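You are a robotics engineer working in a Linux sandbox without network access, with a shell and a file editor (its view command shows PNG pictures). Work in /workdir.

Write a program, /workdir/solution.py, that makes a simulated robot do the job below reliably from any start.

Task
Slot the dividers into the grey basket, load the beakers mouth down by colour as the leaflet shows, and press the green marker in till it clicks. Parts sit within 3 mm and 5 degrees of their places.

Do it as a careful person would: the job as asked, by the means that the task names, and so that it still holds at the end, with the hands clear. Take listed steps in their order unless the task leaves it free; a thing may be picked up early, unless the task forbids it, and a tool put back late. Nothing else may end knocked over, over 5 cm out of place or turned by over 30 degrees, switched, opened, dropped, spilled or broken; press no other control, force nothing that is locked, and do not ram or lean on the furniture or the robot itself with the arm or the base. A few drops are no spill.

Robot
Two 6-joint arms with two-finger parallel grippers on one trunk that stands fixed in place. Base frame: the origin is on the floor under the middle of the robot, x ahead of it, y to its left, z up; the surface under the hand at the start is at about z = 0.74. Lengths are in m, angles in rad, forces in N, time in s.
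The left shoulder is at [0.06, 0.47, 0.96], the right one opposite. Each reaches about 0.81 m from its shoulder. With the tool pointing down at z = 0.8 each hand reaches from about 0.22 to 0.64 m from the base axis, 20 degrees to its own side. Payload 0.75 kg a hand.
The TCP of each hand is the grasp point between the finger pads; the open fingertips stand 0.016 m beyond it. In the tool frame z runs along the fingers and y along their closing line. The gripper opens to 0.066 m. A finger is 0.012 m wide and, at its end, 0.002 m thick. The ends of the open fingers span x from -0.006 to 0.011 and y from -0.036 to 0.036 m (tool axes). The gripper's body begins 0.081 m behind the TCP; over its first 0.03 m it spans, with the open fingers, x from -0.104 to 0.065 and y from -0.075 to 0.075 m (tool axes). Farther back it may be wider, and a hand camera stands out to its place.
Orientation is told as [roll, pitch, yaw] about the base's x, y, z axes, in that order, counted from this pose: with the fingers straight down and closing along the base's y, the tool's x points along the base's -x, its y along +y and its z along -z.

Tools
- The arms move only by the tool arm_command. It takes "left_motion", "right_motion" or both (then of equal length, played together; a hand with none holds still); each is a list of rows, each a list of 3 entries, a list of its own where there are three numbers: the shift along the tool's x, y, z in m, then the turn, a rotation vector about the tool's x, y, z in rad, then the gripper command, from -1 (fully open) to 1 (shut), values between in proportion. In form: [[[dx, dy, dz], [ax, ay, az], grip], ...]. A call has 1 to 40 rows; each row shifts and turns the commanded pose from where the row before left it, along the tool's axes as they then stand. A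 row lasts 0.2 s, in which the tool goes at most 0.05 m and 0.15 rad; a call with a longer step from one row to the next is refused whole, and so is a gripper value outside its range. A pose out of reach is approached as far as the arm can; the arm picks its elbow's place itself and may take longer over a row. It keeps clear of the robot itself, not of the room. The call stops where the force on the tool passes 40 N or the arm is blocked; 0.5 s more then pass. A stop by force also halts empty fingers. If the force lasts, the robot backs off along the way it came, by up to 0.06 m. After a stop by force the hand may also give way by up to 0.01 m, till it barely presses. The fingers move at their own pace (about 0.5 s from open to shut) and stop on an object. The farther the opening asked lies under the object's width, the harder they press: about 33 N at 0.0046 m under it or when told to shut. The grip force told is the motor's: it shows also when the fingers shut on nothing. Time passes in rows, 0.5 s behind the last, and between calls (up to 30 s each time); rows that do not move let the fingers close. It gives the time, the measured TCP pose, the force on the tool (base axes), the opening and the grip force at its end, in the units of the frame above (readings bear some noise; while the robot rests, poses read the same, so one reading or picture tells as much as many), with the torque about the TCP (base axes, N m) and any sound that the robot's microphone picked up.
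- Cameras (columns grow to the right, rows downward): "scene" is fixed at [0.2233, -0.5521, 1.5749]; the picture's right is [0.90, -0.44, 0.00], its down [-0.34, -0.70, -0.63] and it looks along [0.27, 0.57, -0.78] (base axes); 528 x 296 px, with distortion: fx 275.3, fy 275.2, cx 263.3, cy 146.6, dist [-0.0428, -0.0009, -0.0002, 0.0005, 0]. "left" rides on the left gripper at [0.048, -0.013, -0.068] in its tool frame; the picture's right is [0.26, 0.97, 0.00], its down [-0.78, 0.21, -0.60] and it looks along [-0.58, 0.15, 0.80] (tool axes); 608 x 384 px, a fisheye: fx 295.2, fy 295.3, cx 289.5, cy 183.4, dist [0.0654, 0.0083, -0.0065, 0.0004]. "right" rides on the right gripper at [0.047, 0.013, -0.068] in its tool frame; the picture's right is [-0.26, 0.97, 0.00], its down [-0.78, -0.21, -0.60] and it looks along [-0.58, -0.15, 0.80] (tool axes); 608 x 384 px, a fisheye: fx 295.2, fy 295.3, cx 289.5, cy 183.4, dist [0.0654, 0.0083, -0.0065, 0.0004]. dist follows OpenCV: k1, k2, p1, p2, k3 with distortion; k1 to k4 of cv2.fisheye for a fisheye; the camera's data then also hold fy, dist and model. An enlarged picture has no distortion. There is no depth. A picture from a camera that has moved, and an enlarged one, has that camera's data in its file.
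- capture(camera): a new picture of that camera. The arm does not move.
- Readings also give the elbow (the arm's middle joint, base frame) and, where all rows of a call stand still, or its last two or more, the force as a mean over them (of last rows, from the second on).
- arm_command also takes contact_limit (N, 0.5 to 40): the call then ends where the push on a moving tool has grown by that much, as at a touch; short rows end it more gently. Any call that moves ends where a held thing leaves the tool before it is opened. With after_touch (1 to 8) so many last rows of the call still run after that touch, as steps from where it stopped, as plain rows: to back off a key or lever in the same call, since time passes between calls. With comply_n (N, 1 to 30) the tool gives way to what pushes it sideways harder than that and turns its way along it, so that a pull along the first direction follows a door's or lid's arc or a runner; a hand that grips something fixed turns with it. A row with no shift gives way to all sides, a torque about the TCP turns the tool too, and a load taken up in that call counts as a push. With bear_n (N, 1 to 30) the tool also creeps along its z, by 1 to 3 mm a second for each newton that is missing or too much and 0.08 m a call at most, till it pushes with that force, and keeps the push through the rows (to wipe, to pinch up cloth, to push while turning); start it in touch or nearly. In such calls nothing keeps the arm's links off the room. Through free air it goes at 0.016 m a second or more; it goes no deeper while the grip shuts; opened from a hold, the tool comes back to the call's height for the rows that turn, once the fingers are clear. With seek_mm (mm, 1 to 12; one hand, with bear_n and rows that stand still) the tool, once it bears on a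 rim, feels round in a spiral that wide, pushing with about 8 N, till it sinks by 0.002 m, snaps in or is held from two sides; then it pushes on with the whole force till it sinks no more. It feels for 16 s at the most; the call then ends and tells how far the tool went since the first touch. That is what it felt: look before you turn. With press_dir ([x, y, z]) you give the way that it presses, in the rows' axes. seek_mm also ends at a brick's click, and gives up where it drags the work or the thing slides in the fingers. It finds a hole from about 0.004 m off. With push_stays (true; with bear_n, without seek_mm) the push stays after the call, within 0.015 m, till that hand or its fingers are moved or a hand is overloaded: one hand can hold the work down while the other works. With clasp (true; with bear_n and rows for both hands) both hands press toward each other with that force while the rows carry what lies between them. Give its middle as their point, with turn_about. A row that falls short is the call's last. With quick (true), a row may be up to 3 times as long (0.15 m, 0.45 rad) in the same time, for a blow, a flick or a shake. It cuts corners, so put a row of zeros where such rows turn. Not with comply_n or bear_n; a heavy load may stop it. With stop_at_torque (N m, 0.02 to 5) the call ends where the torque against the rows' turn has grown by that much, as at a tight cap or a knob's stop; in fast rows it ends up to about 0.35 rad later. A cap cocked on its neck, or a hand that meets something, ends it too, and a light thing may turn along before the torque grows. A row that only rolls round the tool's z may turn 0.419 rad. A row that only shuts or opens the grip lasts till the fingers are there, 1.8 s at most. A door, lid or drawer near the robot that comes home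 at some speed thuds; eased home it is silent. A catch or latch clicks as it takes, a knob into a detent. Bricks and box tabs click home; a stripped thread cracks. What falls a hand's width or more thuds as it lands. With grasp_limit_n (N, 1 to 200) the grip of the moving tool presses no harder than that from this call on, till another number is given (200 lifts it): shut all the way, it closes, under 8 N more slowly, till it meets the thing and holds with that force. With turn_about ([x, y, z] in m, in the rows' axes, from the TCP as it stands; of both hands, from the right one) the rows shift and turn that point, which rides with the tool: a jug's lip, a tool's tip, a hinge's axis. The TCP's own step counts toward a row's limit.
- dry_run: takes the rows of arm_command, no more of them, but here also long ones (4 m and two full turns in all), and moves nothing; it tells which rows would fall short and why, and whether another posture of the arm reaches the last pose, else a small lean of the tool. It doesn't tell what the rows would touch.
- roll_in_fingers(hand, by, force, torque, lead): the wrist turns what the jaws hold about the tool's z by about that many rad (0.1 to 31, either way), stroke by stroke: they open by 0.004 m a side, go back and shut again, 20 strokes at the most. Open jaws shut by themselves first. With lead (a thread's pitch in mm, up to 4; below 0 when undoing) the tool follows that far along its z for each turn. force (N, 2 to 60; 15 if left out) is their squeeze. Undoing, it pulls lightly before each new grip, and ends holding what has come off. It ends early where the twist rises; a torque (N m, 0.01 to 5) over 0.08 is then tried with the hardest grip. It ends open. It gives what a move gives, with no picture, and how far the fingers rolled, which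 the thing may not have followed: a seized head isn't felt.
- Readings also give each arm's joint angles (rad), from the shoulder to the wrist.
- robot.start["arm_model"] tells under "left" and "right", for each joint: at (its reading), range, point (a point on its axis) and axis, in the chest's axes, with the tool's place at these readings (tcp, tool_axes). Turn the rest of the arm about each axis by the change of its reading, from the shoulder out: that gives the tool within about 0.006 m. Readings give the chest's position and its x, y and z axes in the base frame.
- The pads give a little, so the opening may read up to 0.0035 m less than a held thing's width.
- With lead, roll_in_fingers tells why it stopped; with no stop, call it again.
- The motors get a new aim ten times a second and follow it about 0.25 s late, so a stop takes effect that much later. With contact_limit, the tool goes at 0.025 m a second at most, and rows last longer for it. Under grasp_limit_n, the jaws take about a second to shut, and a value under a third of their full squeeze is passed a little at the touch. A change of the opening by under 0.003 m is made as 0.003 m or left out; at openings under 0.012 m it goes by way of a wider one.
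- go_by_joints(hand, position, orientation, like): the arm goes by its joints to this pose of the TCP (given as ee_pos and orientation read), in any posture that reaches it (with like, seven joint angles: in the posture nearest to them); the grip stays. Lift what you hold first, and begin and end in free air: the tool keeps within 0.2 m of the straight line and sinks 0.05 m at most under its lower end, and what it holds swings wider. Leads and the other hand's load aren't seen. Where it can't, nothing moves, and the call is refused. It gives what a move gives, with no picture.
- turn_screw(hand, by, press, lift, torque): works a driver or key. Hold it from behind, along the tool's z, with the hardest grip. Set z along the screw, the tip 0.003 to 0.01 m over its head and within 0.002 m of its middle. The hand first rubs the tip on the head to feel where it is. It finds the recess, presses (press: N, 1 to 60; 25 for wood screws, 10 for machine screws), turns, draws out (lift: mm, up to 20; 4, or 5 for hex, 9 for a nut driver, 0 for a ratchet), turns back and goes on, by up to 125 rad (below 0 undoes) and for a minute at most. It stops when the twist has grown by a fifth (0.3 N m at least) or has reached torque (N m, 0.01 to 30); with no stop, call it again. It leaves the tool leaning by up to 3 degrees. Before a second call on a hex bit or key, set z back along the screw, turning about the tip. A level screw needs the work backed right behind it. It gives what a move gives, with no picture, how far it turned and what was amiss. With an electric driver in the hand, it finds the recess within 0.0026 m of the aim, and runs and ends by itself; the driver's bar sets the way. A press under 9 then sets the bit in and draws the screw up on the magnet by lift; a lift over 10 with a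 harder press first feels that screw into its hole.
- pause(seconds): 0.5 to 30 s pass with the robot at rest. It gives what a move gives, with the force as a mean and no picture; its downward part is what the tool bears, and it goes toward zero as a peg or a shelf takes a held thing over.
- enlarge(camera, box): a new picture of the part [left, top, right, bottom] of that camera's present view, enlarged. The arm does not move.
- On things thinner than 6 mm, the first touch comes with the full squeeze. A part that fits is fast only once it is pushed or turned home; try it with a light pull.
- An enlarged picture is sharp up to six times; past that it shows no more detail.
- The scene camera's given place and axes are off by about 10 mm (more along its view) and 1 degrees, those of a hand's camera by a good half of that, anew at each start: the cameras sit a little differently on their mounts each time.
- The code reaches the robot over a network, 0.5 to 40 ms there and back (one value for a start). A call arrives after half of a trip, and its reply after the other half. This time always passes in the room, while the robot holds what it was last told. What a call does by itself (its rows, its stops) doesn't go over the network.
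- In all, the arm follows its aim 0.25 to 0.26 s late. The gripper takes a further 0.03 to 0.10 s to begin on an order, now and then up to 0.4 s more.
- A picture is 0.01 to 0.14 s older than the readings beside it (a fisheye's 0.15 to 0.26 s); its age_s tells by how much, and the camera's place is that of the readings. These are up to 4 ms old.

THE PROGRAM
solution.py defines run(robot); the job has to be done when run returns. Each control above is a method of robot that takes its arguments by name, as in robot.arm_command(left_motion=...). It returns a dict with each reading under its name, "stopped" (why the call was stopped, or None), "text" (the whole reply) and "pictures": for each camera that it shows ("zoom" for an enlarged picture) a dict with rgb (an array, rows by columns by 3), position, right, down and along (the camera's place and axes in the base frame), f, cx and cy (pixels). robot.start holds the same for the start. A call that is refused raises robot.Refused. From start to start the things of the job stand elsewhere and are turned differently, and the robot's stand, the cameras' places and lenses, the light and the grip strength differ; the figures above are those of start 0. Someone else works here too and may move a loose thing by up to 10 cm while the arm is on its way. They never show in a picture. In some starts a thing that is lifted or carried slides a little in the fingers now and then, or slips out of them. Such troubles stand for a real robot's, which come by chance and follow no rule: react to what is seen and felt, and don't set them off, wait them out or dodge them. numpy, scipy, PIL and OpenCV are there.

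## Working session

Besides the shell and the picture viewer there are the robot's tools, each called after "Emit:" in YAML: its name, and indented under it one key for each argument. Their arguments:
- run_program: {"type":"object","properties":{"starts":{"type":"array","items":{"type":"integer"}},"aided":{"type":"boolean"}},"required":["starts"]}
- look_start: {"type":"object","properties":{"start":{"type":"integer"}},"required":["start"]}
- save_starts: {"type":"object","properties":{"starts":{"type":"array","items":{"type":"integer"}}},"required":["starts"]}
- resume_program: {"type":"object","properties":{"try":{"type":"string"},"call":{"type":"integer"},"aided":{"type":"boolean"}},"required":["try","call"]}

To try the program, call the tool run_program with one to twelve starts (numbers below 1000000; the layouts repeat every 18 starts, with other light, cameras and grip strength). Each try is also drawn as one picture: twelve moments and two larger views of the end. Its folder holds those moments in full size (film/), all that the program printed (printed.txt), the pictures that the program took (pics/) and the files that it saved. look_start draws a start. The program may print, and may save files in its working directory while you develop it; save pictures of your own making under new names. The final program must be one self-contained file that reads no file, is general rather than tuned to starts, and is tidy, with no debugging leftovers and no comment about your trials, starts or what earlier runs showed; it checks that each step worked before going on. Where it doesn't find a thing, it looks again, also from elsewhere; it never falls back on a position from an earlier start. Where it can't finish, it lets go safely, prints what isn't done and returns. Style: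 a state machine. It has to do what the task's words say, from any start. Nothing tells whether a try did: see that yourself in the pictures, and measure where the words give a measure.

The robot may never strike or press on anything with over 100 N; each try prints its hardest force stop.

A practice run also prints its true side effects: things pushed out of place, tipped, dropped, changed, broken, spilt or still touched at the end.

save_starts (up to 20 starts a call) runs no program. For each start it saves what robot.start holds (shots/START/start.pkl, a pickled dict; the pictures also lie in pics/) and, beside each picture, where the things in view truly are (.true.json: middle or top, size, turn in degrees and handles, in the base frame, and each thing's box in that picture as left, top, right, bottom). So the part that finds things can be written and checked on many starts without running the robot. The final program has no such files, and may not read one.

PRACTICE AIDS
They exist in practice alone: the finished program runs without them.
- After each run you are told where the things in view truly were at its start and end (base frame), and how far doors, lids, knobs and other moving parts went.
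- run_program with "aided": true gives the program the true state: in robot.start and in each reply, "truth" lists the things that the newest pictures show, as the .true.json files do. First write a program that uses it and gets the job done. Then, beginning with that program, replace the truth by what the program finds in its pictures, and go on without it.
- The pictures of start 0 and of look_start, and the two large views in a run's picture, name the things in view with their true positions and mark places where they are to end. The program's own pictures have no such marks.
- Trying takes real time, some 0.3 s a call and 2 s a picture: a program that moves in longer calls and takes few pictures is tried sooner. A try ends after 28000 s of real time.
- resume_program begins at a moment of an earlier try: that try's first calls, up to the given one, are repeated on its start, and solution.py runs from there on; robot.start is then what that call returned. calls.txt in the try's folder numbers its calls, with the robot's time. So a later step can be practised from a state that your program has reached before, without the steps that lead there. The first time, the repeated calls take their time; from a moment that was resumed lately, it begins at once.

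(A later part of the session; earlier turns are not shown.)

```bash
cd /workdir && grep -h TRUTH runs/042*/say.txt | cut -c1-400; cat build.sh; cat /tmp/unused.py | head -40; wc -l src/*
```

```text
   0.0 TRUTH 1.0 1.1 0.4 1.7 1.4 0.6 0.5 1.8 1.0 0.4 1.3 0.0 0.7 1.0
   0.0 TRUTH 0.9 1.2 1.4 0.7 1.0 2.3 2.1 1.2 1.5 0.8 1.9 1.1 0.9 0.7
   0.0 TRUTH 0.0 0.0 0.5 0.5 0.0 0.0 0.0 0.0 0.0 1.0 1.0 1.0 1.4 0.5/2
   0.0 TRUTH 0.2 0.4 0.4 0.7 0.6 1.1 0.6 0.4 0.8 0.8 1.0 2.0 1.6 1.0
   0.0 TRUTH 0.5 0.2 1.0 1.3 2.0 2.0 0.8 1.1 0.3 0.4 2.2 1.4 0.2 1.7
   0.0 TRUTH 0.2 0.4 1.0 0.4 0.9 0.6 0.6 0.4 0.8 0.4 1.2 1.0 1.2 1.2
   0.0 TRUTH 0.2 0.4 0.7 1.0 0.5 0.6 1.4 0.7 0.2 1.3 1.3 1.0 2.3 1.0/2
   0.0 TRUTH 0.5 0.2 1.3 1.2 0.9 1.6 1.2 0.9 1.7 0.4 1.3 2.0 0.9 0.9/2
   0.0 TRUTH 0.4 0.8 0.6 1.3 0.2 1.7 1.9 0.7 2.0 0.6 1.9 1.4 1.4 0.6
   0.0 TRUTH 0.6 1.0 1.3 0.6 1.2 0.5 2.1 0.2 0.7 2.2 0.6 0.8 1.2 0.7/2
   0.0 TRUTH 0.8 0.5 0.5 0.3 0.3 0.5 0.6 1.1 0.9 1.0 0.8 0.9 1.8 0.5/2
   0.0 TRUTH 0.5 0.3 0.3 0.5 1.9 2.0 1.4 2.3 1.0 1.1 1.6 0.5 0.5 1.3
#!/bin/bash
# build.sh            -> final program;  build.sh dev [extra.py] -> with logging (and another run())
cd /workdir
if [ "$1" = dev ]; then cat src/p*.py $2 dev/wrap.py > solution.py
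else cat src/p*.py | grep -v -E '^\s*(say|note)\(' > solution.py; fi
python3 -m py_compile solution.py && rm -rf __pycache__ && wc -l solution.py
import ast,collections,re
src=open('/workdir/solution.py').read(); t=ast.parse(src)
uses=collections.Counter()
for n in ast.walk(t):
    if isinstance(n,ast.Name) and isinstance(n.ctx,ast.Load): uses[n.id]+=1
    if isinstance(n,ast.Attribute) and isinstance(n.ctx,ast.Load): uses[n.attr]+=1
    if isinstance(n,ast.keyword) and n.arg: uses[n.arg]+=0
for n in ast.walk(t):
    if isinstance(n,(ast.FunctionDef,ast.ClassDef)) and not uses[n.name] and not n.name.startswith('__'): print('def unused',n.name,n.lineno)
    if isinstance(n,ast.Attribute) and isinstance(n.ctx,ast.Store) and not uses[n.attr]: print('attr unused',n.attr,n.lineno)
    if isinstance(n,ast.Name) and isinstance(n.ctx,ast.Store) and not uses[n.id] and n.id!='_': print('name unused',n.id,n.lineno)
for f in ast.walk(t):
    if isinstance(f,ast.FunctionDef):
        loads={n.id for n in ast.walk(f) if isinstance(n,ast.Name) and isinstance(n.ctx,ast.Load)}
        st={n.id for n in ast.walk(f) if isinstance(n,ast.Name) and isinstance(n.ctx,ast.Store)}|{a.arg for a in f.args.args}
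        for x in st-loads-{'_','self'}: print('local unused',f.name,x,f.lineno)
print('longest line',max(map(len,src.splitlines())), sum(len(l)>130 for l in src.splitlines()))
print([l for l in src.splitlines() if re.search(r'\b(say|note)\(|truth|TODO',l)])
   158 src/p1_geometry.py
   374 src/p2_vision.py
   524 src/p3_parts.py
   420 src/p4_arm.py
   393 src/p5_plan.py
   451 src/p6_scene.py
   570 src/p7_job.py
  2890 total
```

```bash
cd /workdir && ./build.sh && python3 /tmp/unused.py; grep -n -E '^\s*(say|note)\(' src/*.py | wc -l; sed -n 1,540p solution.py
```

```text
2845 solution.py
def unused choose 2391
def unused pick 2465
def unused drag 2501
def unused nudge 2515
def unused slot 2641
def unused set_down 2664
def unused insert 2682
def unused press 2736
def unused check 2767
def unused inspect 2784
def unused recover 2801
def unused finish 2836
longest line 130 0
[]
45
"""Slots four dividers into the basket, loads nine beakers by colour and presses the marker home.

The joint readings are only roughly right, so every grasp and every insertion is aimed with the
camera of the hand that does it: models of the parts are fitted to the edges in its pictures.
"""
import collections
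import enum
import functools
import itertools

import cv2
import numpy as np
from scipy.spatial.transform import Rotation

# ----------------------------------------------------------------------------------------------
# Dimensions (m)
# ----------------------------------------------------------------------------------------------

TABLE = 0.74

# Basket frame: origin on the table under the middle of the floor, the marker's boss towards -y.
BASKET_HALF = np.array([0.1175, 0.110])
WALL = 0.007
RIM = 0.052
FLOOR = 0.006
GRID_PITCH = np.array([0.015, 0.014])
GRID_HOLE = np.array([0.0098, 0.0089])
CELL_PITCH = np.array([0.075, 0.070])
BOSS = np.array([[-0.015, -0.136, 0.0], [0.015, -0.110, RIM]])
SOCKET = np.array([0.0, -0.123, RIM])
SOCKET_RADIUS = 0.00475

# Divider frame: origin in the middle of the lower edge, x along it, z up.
DIVIDER_LENGTH = {'black': 0.219, 'white': 0.204}
DIVIDER_PITCH = {'black': 0.075, 'white': 0.070}
DIVIDER_HEIGHT = 0.044
DIVIDER_THICKNESS = 0.004
STAND_HALF = np.array([0.085, 0.100])
STAND_PITCH = 0.052
STAND_FLOOR = 0.006

# Beaker and marker frames: origin in the middle of the mouth or of the cap's underside, z up.
BEAKER_PROFILE = ((0.02845, 0.0), (0.0256, 0.056), (0.0238, 0.072), (0.02265, 0.0865), (0.0216, 0.088))
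CAP_PROFILE = ((0.011, 0.0), (0.011, 0.013), (0.009, 0.015))
PIN_LENGTH = 0.010
MARKER_STROKE = 0.006
BLOCK_HEIGHT = 0.014

# In the tool's frame: the point between the pads at which things are held, and the end of the shut fingers.
PINCH = np.array([0.0015, 0.0, 0.011])
FINGERTIP = np.array([0.002, 0.0, 0.0155])
OPEN_GAP = 0.066

UP = np.array([0.0, 0.0, 1.0])
TOOL_DOWN = np.diag([-1.0, 1.0, -1.0])
HALF_TURN = np.diag([-1.0, -1.0, 1.0, 1.0])


# ----------------------------------------------------------------------------------------------
# Rigid transforms
# ----------------------------------------------------------------------------------------------

def pose(rotation=None, position=(0, 0, 0)):
    T = np.eye(4)
    if rotation is not None:
        T[:3, :3] = rotation
    T[:3, 3] = position
    return T


def shift(*vector):
    return pose(None, np.ravel(vector))


def inverse(T):
    return pose(T[:3, :3].T, -T[:3, :3].T @ T[:3, 3])


def rot(vector):
    return Rotation.from_rotvec(np.array(vector, float)).as_matrix()


def rotvec(R):
    return Rotation.from_matrix(R[:3, :3]).as_rotvec()


def small_pose(x):
    """The pose of a 6-vector (shift, then rotation vector), or the poses of an array of them."""
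    T = np.tile(np.eye(4), np.shape(x)[:-1] + (1, 1))
    T[..., :3, :3], T[..., :3, 3] = rot(x[..., 3:]), x[..., :3]
    return T


def pose_vector(T):
    return np.r_[T[:3, 3], rotvec(T)]


def flat_pose(x, y, yaw, z=TABLE):
    return pose(rot([0, 0, yaw]), [x, y, z])


def yaw_of(T):
    return np.arctan2(T[1, 0], T[0, 0])


def lean_of(T):
    return np.arccos(np.clip(T[2, 2], -1, 1))


def apply(T, points):
    return np.asarray(points) @ T[:3, :3].T + T[:3, 3]


def apply_each(poses, points):
    """Some points as placed by each of an array of poses."""
    return np.einsum('...ij,nj->...ni', poses[..., :3, :3], points) + poses[..., None, :3, 3]


def unit(v):
    return v / (np.linalg.norm(v, axis=-1, keepdims=True) + 1e-12)


def wrap(angle, period=2 * np.pi):
    return (angle + period / 2) % period - period / 2


def heading(angle):
    return np.stack([np.cos(angle), np.sin(angle), np.zeros_like(angle, float)], -1)


def turn(angle):
    return pose(rot(angle * UP))


def levelled(T, z=TABLE):
    return flat_pose(T[0, 3], T[1, 3], yaw_of(T), z)


def about(pivot, T):
    """The motion T, taken about a pivot instead of the origin."""
    return shift(pivot) @ T @ shift(-np.asarray(pivot))


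def between(a, b, share):
    """The pose at a share of the straight way from a to b."""
    return pose(rot(rotvec(b @ inverse(a)) * share) @ a[:3, :3], a[:3, 3] + share * (b[:3, 3] - a[:3, 3]))


def tool_pose(point, yaw, tilt):
    """The pinch at a point, the fingers swung by tilt from straight down towards yaw and closing across that."""
    R = rot([0, 0, yaw]) @ rot([0, -tilt, 0]) @ TOOL_DOWN
    return pose(R, point - R @ PINCH)


def box_corners(box):
    return np.array(list(itertools.product(*np.transpose(box))))


# ----------------------------------------------------------------------------------------------
# Pictures and edge models
# ----------------------------------------------------------------------------------------------

def lookup(image, uv):
    """Interpolated values of an image at any array of pixel positions."""
    flat = np.float32(uv).reshape(-1, 2)
    count = len(flat)
    grid = np.zeros((-(-count // 1024) * 1024 + 1024, 2), np.float32)
    grid[:count] = flat
    values = cv2.remap(image, grid.reshape(-1, 1024, 2), None, cv2.INTER_LINEAR, borderMode=cv2.BORDER_REPLICATE)
    return values.reshape((-1,) + image.shape[2:])[:count].reshape(uv.shape[:-1] + image.shape[2:])


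class View:
    """A picture, its lens, the camera's pose and a mask of the pixels that are not to be used."""

    def __init__(self, picture):
        self.rgb = picture['rgb']
        self.size = np.array(self.rgb.shape[1::-1])
        self.focal = np.array([picture['f'], picture.get('fy', picture['f'])])
        self.centre = np.array([picture['cx'], picture['cy']])
        self.lens = picture.get('model')
        self.dist = picture.get('dist')
        axes = np.transpose([picture['right'], picture['down'], picture['along']])
        self.pose = pose(Rotation.from_matrix(axes).as_matrix(), picture['position'])
        self.log_rgb = np.log(cv2.GaussianBlur(np.float32(self.rgb), (0, 0), 0.7) + 8)
        self.grey = np.log(cv2.GaussianBlur(np.float32(self.rgb).mean(2), (0, 0), 0.7) + 15)
        self.blocked, self.height_doubt = np.zeros(self.rgb.shape[:2], np.uint8), 0.0025

    def colours(self):
        return Colours(self)

    def _stretch(self, t):
        k, t2 = self.dist, t * t
        if self.lens == 'fisheye':
            return 1 + t2 * (k[0] + t2 * (k[1] + t2 * (k[2] + t2 * k[3])))
        return 1 + np.minimum(t2, 2) * (k[0] + np.minimum(t2, 2) * k[1]) if self.lens else 1

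    def project(self, points):
        """Pixels of points given in the camera's frame."""
        r = np.hypot(points[..., 0], points[..., 1]) + 1e-12
        if self.lens == 'fisheye':
            t = np.minimum(np.arctan2(r, points[..., 2]), 1.8)
        else:
            t = r / np.maximum(points[..., 2], 1e-4)
        return points[..., :2] * (t * self._stretch(t) / r)[..., None] * self.focal + self.centre

    def rays(self, uv):
        """Unit directions of pixels, in the camera's frame."""
        xy = (np.asarray(uv, float) - self.centre) / self.focal
        r = np.linalg.norm(xy, axis=-1, keepdims=True) + 1e-12
        t = r
        for _ in range(8):
            t = r / self._stretch(t)
        angle = t if self.lens == 'fisheye' else np.arctan(t)
        return np.concatenate([xy / r * np.sin(angle), np.cos(angle)], -1)

    def pixels_of(self, points):
        """Pixels of points given in the base frame."""
        return self.project(apply(inverse(self.pose), points))

    def ground(self, uv, z):
        """Where pixels meet the level plane at height z, in the base frame."""
        rays = self.rays(uv) @ self.pose[:3, :3].T
        return self.pose[:3, 3] + rays * ((z - self.pose[2, 3]) / np.minimum(rays[..., 2:], -1e-3))

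    def overlooks(self, point, steepness=0.4):
        """Whether a point is near enough, and seen steeply enough, for the view to be trusted about it."""
        way = self.pose[:3, 3] - point
        return np.linalg.norm(way) < min(0.55, way[2] / steepness)

    def inside(self, uv, margin=4):
        return np.all((uv >= margin) & (uv < self.size - 1 - margin), -1)

    def usable(self, uv):
        return self.inside(uv) & (lookup(self.blocked, uv) == 0)

    def outline(self, points):
        """Mask of the convex hull of points given in the camera's frame."""
        i, j = np.triu_indices(len(points), 1)
        steps = np.linspace(0, 1, 9)[:, None, None]
        dense = (points[i] + steps * (points[j] - points[i])).reshape(-1, 3)
        dense = dense[dense[:, 2] > 0.003]
        mask = np.zeros_like(self.blocked)
        if len(dense) > 2:
            cv2.fillConvexPoly(mask, cv2.convexHull(np.int32(np.clip(self.project(dense), -4000, 4000))), 255)
        return mask

    def block(self, mask, margin=4):
        disc = cv2.getStructuringElement(cv2.MORPH_ELLIPSE, (2 * margin + 1,) * 2)
        self.blocked |= cv2.dilate(np.uint8(mask > 0) * 255, disc)


class Edges:
    """Sample points on the edges of a part, in its own frame.

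    Each has a direction, the normal of the face that must look at the camera (or zeros), the way to
    its brighter side (or zeros) and a weight for telling the right match from a wrong one.
    """

    def __init__(self, rows=None):
        self.rows = np.zeros((0, 13)) if rows is None else rows

    point = property(lambda self: self.rows[:, 0:3])
    along = property(lambda self: self.rows[:, 3:6])
    face = property(lambda self: self.rows[:, 6:9])
    bright = property(lambda self: self.rows[:, 9:12])
    weight = property(lambda self: self.rows[:, 12])

    def __len__(self):
        return len(self.rows)

    def __getitem__(self, index):
        return Edges(self.rows[index])

    def __add__(self, other):
        return Edges(np.vstack([self.rows, other.rows]))

    def moved(self, T):
        turned = [v @ T[:3, :3].T for v in (self.along, self.face, self.bright)]
        return Edges(np.column_stack([apply(T, self.point), *turned, self.weight]))

    def line(self, a, b, step, face=(0, 0, 0), bright=(0, 0, 0), weight=1.0):
        a, b = np.array(a, float), np.array(b, float)
        count = max(1, round(np.linalg.norm(b - a) / step))
        points = a + (np.arange(count)[:, None] + 0.5) / count * (b - a)
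        rest = np.tile(np.r_[unit(b - a), face, bright, weight], (count, 1))
        self.rows = np.vstack([self.rows, np.hstack([points, rest])])

    def add(self, points, along, bright=(0, 0, 0), weight=1.0):
        rows = np.zeros((len(points), 13))
        rows[:, 0:3], rows[:, 3:6], rows[:, 9:12], rows[:, 12] = points, along, bright, weight
        self.rows = np.vstack([self.rows, rows])

    def rectangle(self, centre, u, v, step, face, outside=0, weight=1.0):
        """Sides of centre +-u +-v; outside is 1 if the outside is the brighter, -1 if the darker."""
        centre, u, v = (np.array(x, float) for x in (centre, u, v))
        for out, side in ((u, v), (-u, v), (v, u), (-v, u)):
            self.line(centre + out - side, centre + out + side, step, face, outside * unit(out), weight)

    def arc(self, radius, z, angles, outside=0, weight=1.0):
        out = heading(angles)
        self.add(radius * out + z * UP, heading(angles + np.pi / 2), outside * out, weight)


def edge_frames(view, edges, T):
    """Pixels of the edges, their normals towards the brighter side, and which have such a side."""
    placed = edges.moved(T)
    uv = view.project(placed.point)
    tangent = unit(view.project(placed.point + 1e-4 * placed.along) - uv)
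    normal = tangent[:, ::-1] * [-1, 1]
    side = ((view.project(placed.point + 1e-4 * placed.bright) - uv) * normal).sum(1)
    return uv, normal * np.where(side < 0, -1, 1)[:, None], edges.bright.any(1)


def find_steps(image, uv, normal, signed, span, enough):
    """Offset and strength of the nearest good step in the image along each normal."""
    offsets = np.arange(-span - 1.5, span + 1.6, 0.5)
    line = uv[:, None] + normal[:, None] * offsets[:, None]
    tangent = (normal[:, ::-1] * [-1, 1])[:, None]
    profile = sum(lookup(image, line + k * tangent) for k in (-1.3, 0, 1.3)) / 3
    slope, offsets = profile[:, 3:] - profile[:, :-3], offsets[1:-2] + 0.25
    slope = np.where(signed[:, None], slope, np.abs(slope))
    peak = (slope[:, 1:-1] >= slope[:, :-2]) & (slope[:, 1:-1] > slope[:, 2:])
    merit = peak * np.clip(slope[:, 1:-1], 0, enough) * np.exp(-0.5 * (offsets[1:-1] / span) ** 2)
    rows, best = np.arange(len(uv)), merit.argmax(1) + 1
    before, top, after = (slope[rows, best + k] for k in (-1, 0, 1))
    fine = 0.25 * (before - after) / np.minimum(before - 2 * top + after, -1e-9)
    return offsets[best] + np.clip(fine, -0.5, 0.5), np.where(merit.max(1) > 0, top, 0)


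def pose_jacobian(view, points, normal, T):
    """Change of the points' pixels along their normals with a small motion in the part's frame."""
    uv = view.project(apply(T, points))
    slope = np.stack([((view.project(apply(T, points + 1e-5 * e)) - uv) * normal).sum(1) for e in np.eye(3)], 1) / 1e-5
    return np.hstack([slope, np.cross(points, slope)])


class Fit:
    """A part's pose in the camera's frame, how sure it is, and the share of edges that matched."""

    def __init__(self, T, information=np.zeros((6, 6)), match=0.0, count=0):
        self.T, self.information, self.match, self.count = T, information, match, count


def best_fit(fits):
    return max(fits, key=lambda fit: fit.match, default=Fit(np.eye(4)))


def sureness(*sigma):
    """The information matrix of a pose with these doubts along and about its axes."""
    return np.diag(np.array(sigma, float) ** -2)


def fit_edges(view, shape, T, sigma, spans, image=None, faint=0.025, enough=0.2):
    """Refines the pose T of a part in the camera's frame; sigma tells how far T may be off.

    shape(T) gives the edges that are to be seen at a pose.
    """
    image = view.grey if image is None else image
    start, prior = T, sureness(*sigma) if np.ndim(sigma) == 1 else sigma
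    information, match, count = np.zeros((6, 6)), 0.0, 0
    for span in spans:
        edges = shape(T)
        if len(edges) < 8:
            return Fit(T)
        uv, normal, signed = edge_frames(view, edges, T)
        offset, strength = find_steps(image, uv, normal, signed, span, enough)
        target, found = uv + normal * offset[:, None], strength > faint
        for _ in range(4):
            error = ((target - view.project(apply(T, edges.point))) * normal).sum(1)
            weight = found / (1 + (error / (0.3 * span)) ** 2) ** 2 / max(0.6, 0.4 * span) ** 2
            J = pose_jacobian(view, edges.point, normal, T)
            information = J.T @ (J * weight[:, None])
            pull = J.T @ (weight * error) - prior @ pose_vector(inverse(start) @ T)
            T = T @ small_pose(np.linalg.solve(information + prior, pull))
        good = found & (np.abs(error) < 0.8 * view.focal[0] / 300)
        match, count = good @ edges.weight / edges.weight.sum(), int(good.sum())
    return Fit(T, information, match, count)


def search_edges(view, edges, T, moves, blur, image=None, enough=0.15):
    """Scores poses T @ move by the contrast that they put under the edges."""
    image = cv2.GaussianBlur(view.grey if image is None else image, (0, 0), blur)
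    slopes = np.dstack([cv2.Sobel(image, cv2.CV_32F, *d) for d in ((1, 0), (0, 1))]) * blur * 0.31
    slopes[view.blocked > 0] = 0
    slopes[[0, -1]] = slopes[:, [0, -1]] = 0
    _, normal, signed = edge_frames(view, edges, T)
    scores = []
    for chunk in np.array_split(T @ moves, 1 + len(moves) * len(edges) // 200000):
        slope = lookup(slopes, view.project(apply_each(chunk, edges.point)))
        across = (slope * normal).sum(-1)
        sideways = np.abs((slope * normal[:, ::-1] * [-1, 1]).sum(-1))
        merit = np.clip(np.where(signed, across, np.abs(across)) - sideways, -enough, enough)
        scores.append(merit @ edges.weight / edges.weight.sum() / enough)
    return np.concatenate(scores)


def level_moves(reach, step, swing=0.0, swing_step=1.0):
    """A lattice of shifts and turns in a part's level plane."""
    ticks = np.arange(-round(reach / step), round(reach / step) + 1) * step
    turns = np.arange(-round(swing / swing_step), round(swing / swing_step) + 1) * swing_step
    return small_pose(np.array([(x, y, 0, 0, 0, yaw) for y, x, yaw in itertools.product(ticks, ticks, turns)]))


def best_apart(moves, scores, count, distance):
    """The best moves that lie at least some way from each other."""
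    chosen, scores = [], scores.copy()
    for _ in range(count):
        best = scores.argmax()
        if scores[best] == -np.inf:
            break
        chosen.append(moves[best])
        scores[np.linalg.norm(moves[:, :3, 3] - moves[best, :3, 3], axis=1) < distance] = -np.inf
    return chosen


class Plan:
    """A view laid out on a level plane of the base frame: rows along x, columns along y."""

    def __init__(self, view, z, low=(0.10, -0.70), high=(0.95, 0.85), step=0.004):
        self.low, self.step = np.array(low), step
        x, y = np.meshgrid(*(np.arange(a, b, step) for a, b in zip(low, high)), indexing='ij')
        points = apply(inverse(view.pose), np.dstack([x, y, np.full_like(x, z)]))
        self.uv = view.project(points)
        self.seen = view.usable(self.uv) & (points[..., 2] > 0.02)

    def of(self, image):
        return lookup(image, self.uv) * self.seen

    def match(self, image, template, half, yaws, count, apart, least):
        """Best (x, y, yaw) for a pattern template(x, y) of the given half size."""
        ticks = np.arange(-round(half / self.step), round(half / self.step) + 1) * self.step
        x, y = np.meshgrid(ticks, ticks, indexing='ij')
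        scores = []
        for yaw in yaws:
            kernel = np.float32(template(x * np.cos(yaw) + y * np.sin(yaw), y * np.cos(yaw) - x * np.sin(yaw)))
            kernel /= kernel[kernel > 0].sum()
            scores.append(cv2.filter2D(np.float32(image), -1, kernel, borderType=cv2.BORDER_CONSTANT))
        best, which = np.max(scores, 0), np.argmax(scores, 0)
        cells = [tuple(np.int32((spot - self.low) / self.step + 0.5)) for spot in self.peaks(best, count, apart, least)]
        return [(*(self.low + np.array(cell) * self.step), yaws[which[cell]]) for cell in cells]

    def peaks(self, score, count, apart, least):
        """The (x, y) of the highest scores that lie some way apart."""
        score, found = np.float32(score).copy(), []
        while len(found) < count and score.max() > least:
            i, j = np.unravel_index(score.argmax(), score.shape)
            found.append(self.low + np.array([i, j]) * self.step)
            cv2.circle(score, (int(j), int(i)), round(apart / self.step), -1e9, -1)
        return found


class Colours:
    """A view's colours, taken against the table's so that light and colour cast drop out."""

    def __init__(self, view):
        rgb = view.log_rgb
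        level = rgb.mean(2)
        plain = (np.ptp(rgb, axis=2) < 0.4) & (view.blocked == 0)
        plain &= level >= np.percentile(level[plain], 75) if plain.any() else True
        table = np.median(rgb[plain], 0) if plain.any() else np.full(3, 5.2)
        self.level = level - table.mean()
        red, green, blue = np.moveaxis(rgb - table, 2, 0)
        self.strength = {'red': red - np.maximum(green, blue) - np.abs(green - blue),
                         'yellow': np.minimum(red, green + 0.2) - blue,
                         'blue': blue - red,
                         'green': green - np.maximum(red, blue)}
        self.vivid = np.ptp(rgb - table, axis=2)
        self.cold = blue - red
        light = cv2.GaussianBlur(np.float32(view.rgb / (np.exp(table) - 8)) ** 1.5, (0, 0), 0.7)
        red, green, blue = np.moveaxis(light, 2, 0)
        self.excess = {'red': red - green, 'yellow': green - blue, 'blue': blue - red, 'green': green - red}

    def mask(self, colour):
        """The pixels that have a colour, also where glare makes it pale."""
        strength = self.strength[colour] / {'red': 0.35, 'yellow': 0.8, 'blue': 0.55, 'green': 0.22}[colour]
        return (strength > 1) | ((strength > 0.3) & (self.excess[colour] > 0.36))


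def brink_lengths(view, lines):
    """For some lines on the table, the length along which a view shows table behind and darker ground before them."""
    y = np.arange(-0.3, 0.45, 0.01)
    sides = [np.column_stack([np.full_like(y, x), y, 0 * y]) for x in (0.005, -0.005, -0.02)]
    uv = view.pixels_of(np.array([apply_each(lines, side) for side in sides]))
    behind, *before = lookup(view.colours.level, uv)
    return 0.01 * (view.usable(uv).all(0) & (behind > -0.3) & (np.max(before, 0) < behind - 0.18)).sum(1)


# ----------------------------------------------------------------------------------------------
# The fingers, as the hand's own camera sees them
# ----------------------------------------------------------------------------------------------

# One finger in the tool's frame, y counted outwards from the tip's inner face.
FINGER_LINES = (((0.01399, 0.01397, -0.01246), (0.00842, 0.00239, 0.01453)),
                ((0.00485, 0.0001, 0.01544), (-0.00355, 0.0001, 0.01462)),
                ((-0.00179, 0.00021, 0.01349), (-0.02196, 0.00583, -0.04258)))
FINGER_HULLS = (((0.007, 0, 0.016), (0.007, 0.0025, 0.016), (-0.003, 0, 0.016), (0.015, 0.016, -0.016),
                 (0.016, 0.003, -0.016), (-0.026, 0.007, -0.05), (-0.026, 0.03, -0.05), (0.018, 0.03, -0.05)),
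                tuple((x, y, z) for x, z in ((0.015, -0.016), (0.024, -0.028), (0.027, -0.037), (0.022, -0.05),
                                             (0.02, -0.075), (-0.026, -0.075), (-0.026, -0.05))
                      for y in (0.005, 0.016 if z > -0.02 else 0.03)))


def finger_points(points, side, gap):
    return (np.array(points) + [0, gap / 2, 0]) * [1, side, 1]


def block_fingers(view, mount, gap):
    for side in (-1, 1):
        for hull in FINGER_HULLS:
            view.block(view.outline(apply(inverse(mount), finger_points(hull, side, gap))), 5)


def finger_edges(gap):
    edges = Edges()
    for side in (-1, 1):
        for line, step, out in zip(FINGER_LINES, (0.002, 0.0011, 0.0024), ((0, side, 1), UP, (-1, -side, 0))):
            a, b = finger_points(line, side, gap)
            edges.line(a + 0.08 * (b - a), b - 0.08 * (b - a), step, bright=out)
    return edges


def fit_mount(view, nominal, gap):
    """The tool's pose in the camera's frame, from the outline of the open fingers."""
    edges, T = finger_edges(gap), inverse(nominal)
    ticks = np.arange(-12, 13) * 0.001
    moves = np.array([shift(nominal[:3, :3] @ [x, y, 1.8 * z]) for x, y, z in itertools.product(ticks, repeat=3)])
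    T = T @ moves[search_edges(view, edges, T, moves, 1.8, enough=0.6).argmax()]
    return fit_edges(view, lambda T: edges, T, [0.004] * 3 + [0.008] * 3, (4, 2.5, 1.5, 1.5), faint=0.1, enough=0.6)


# ----------------------------------------------------------------------------------------------
# The parts
# ----------------------------------------------------------------------------------------------

def boxes_hide(boxes, points, eye):
    """Which points have one of the boxes between them and the eye."""
    hidden = np.zeros(len(points), bool)
    way = eye - points + 1e-12
```

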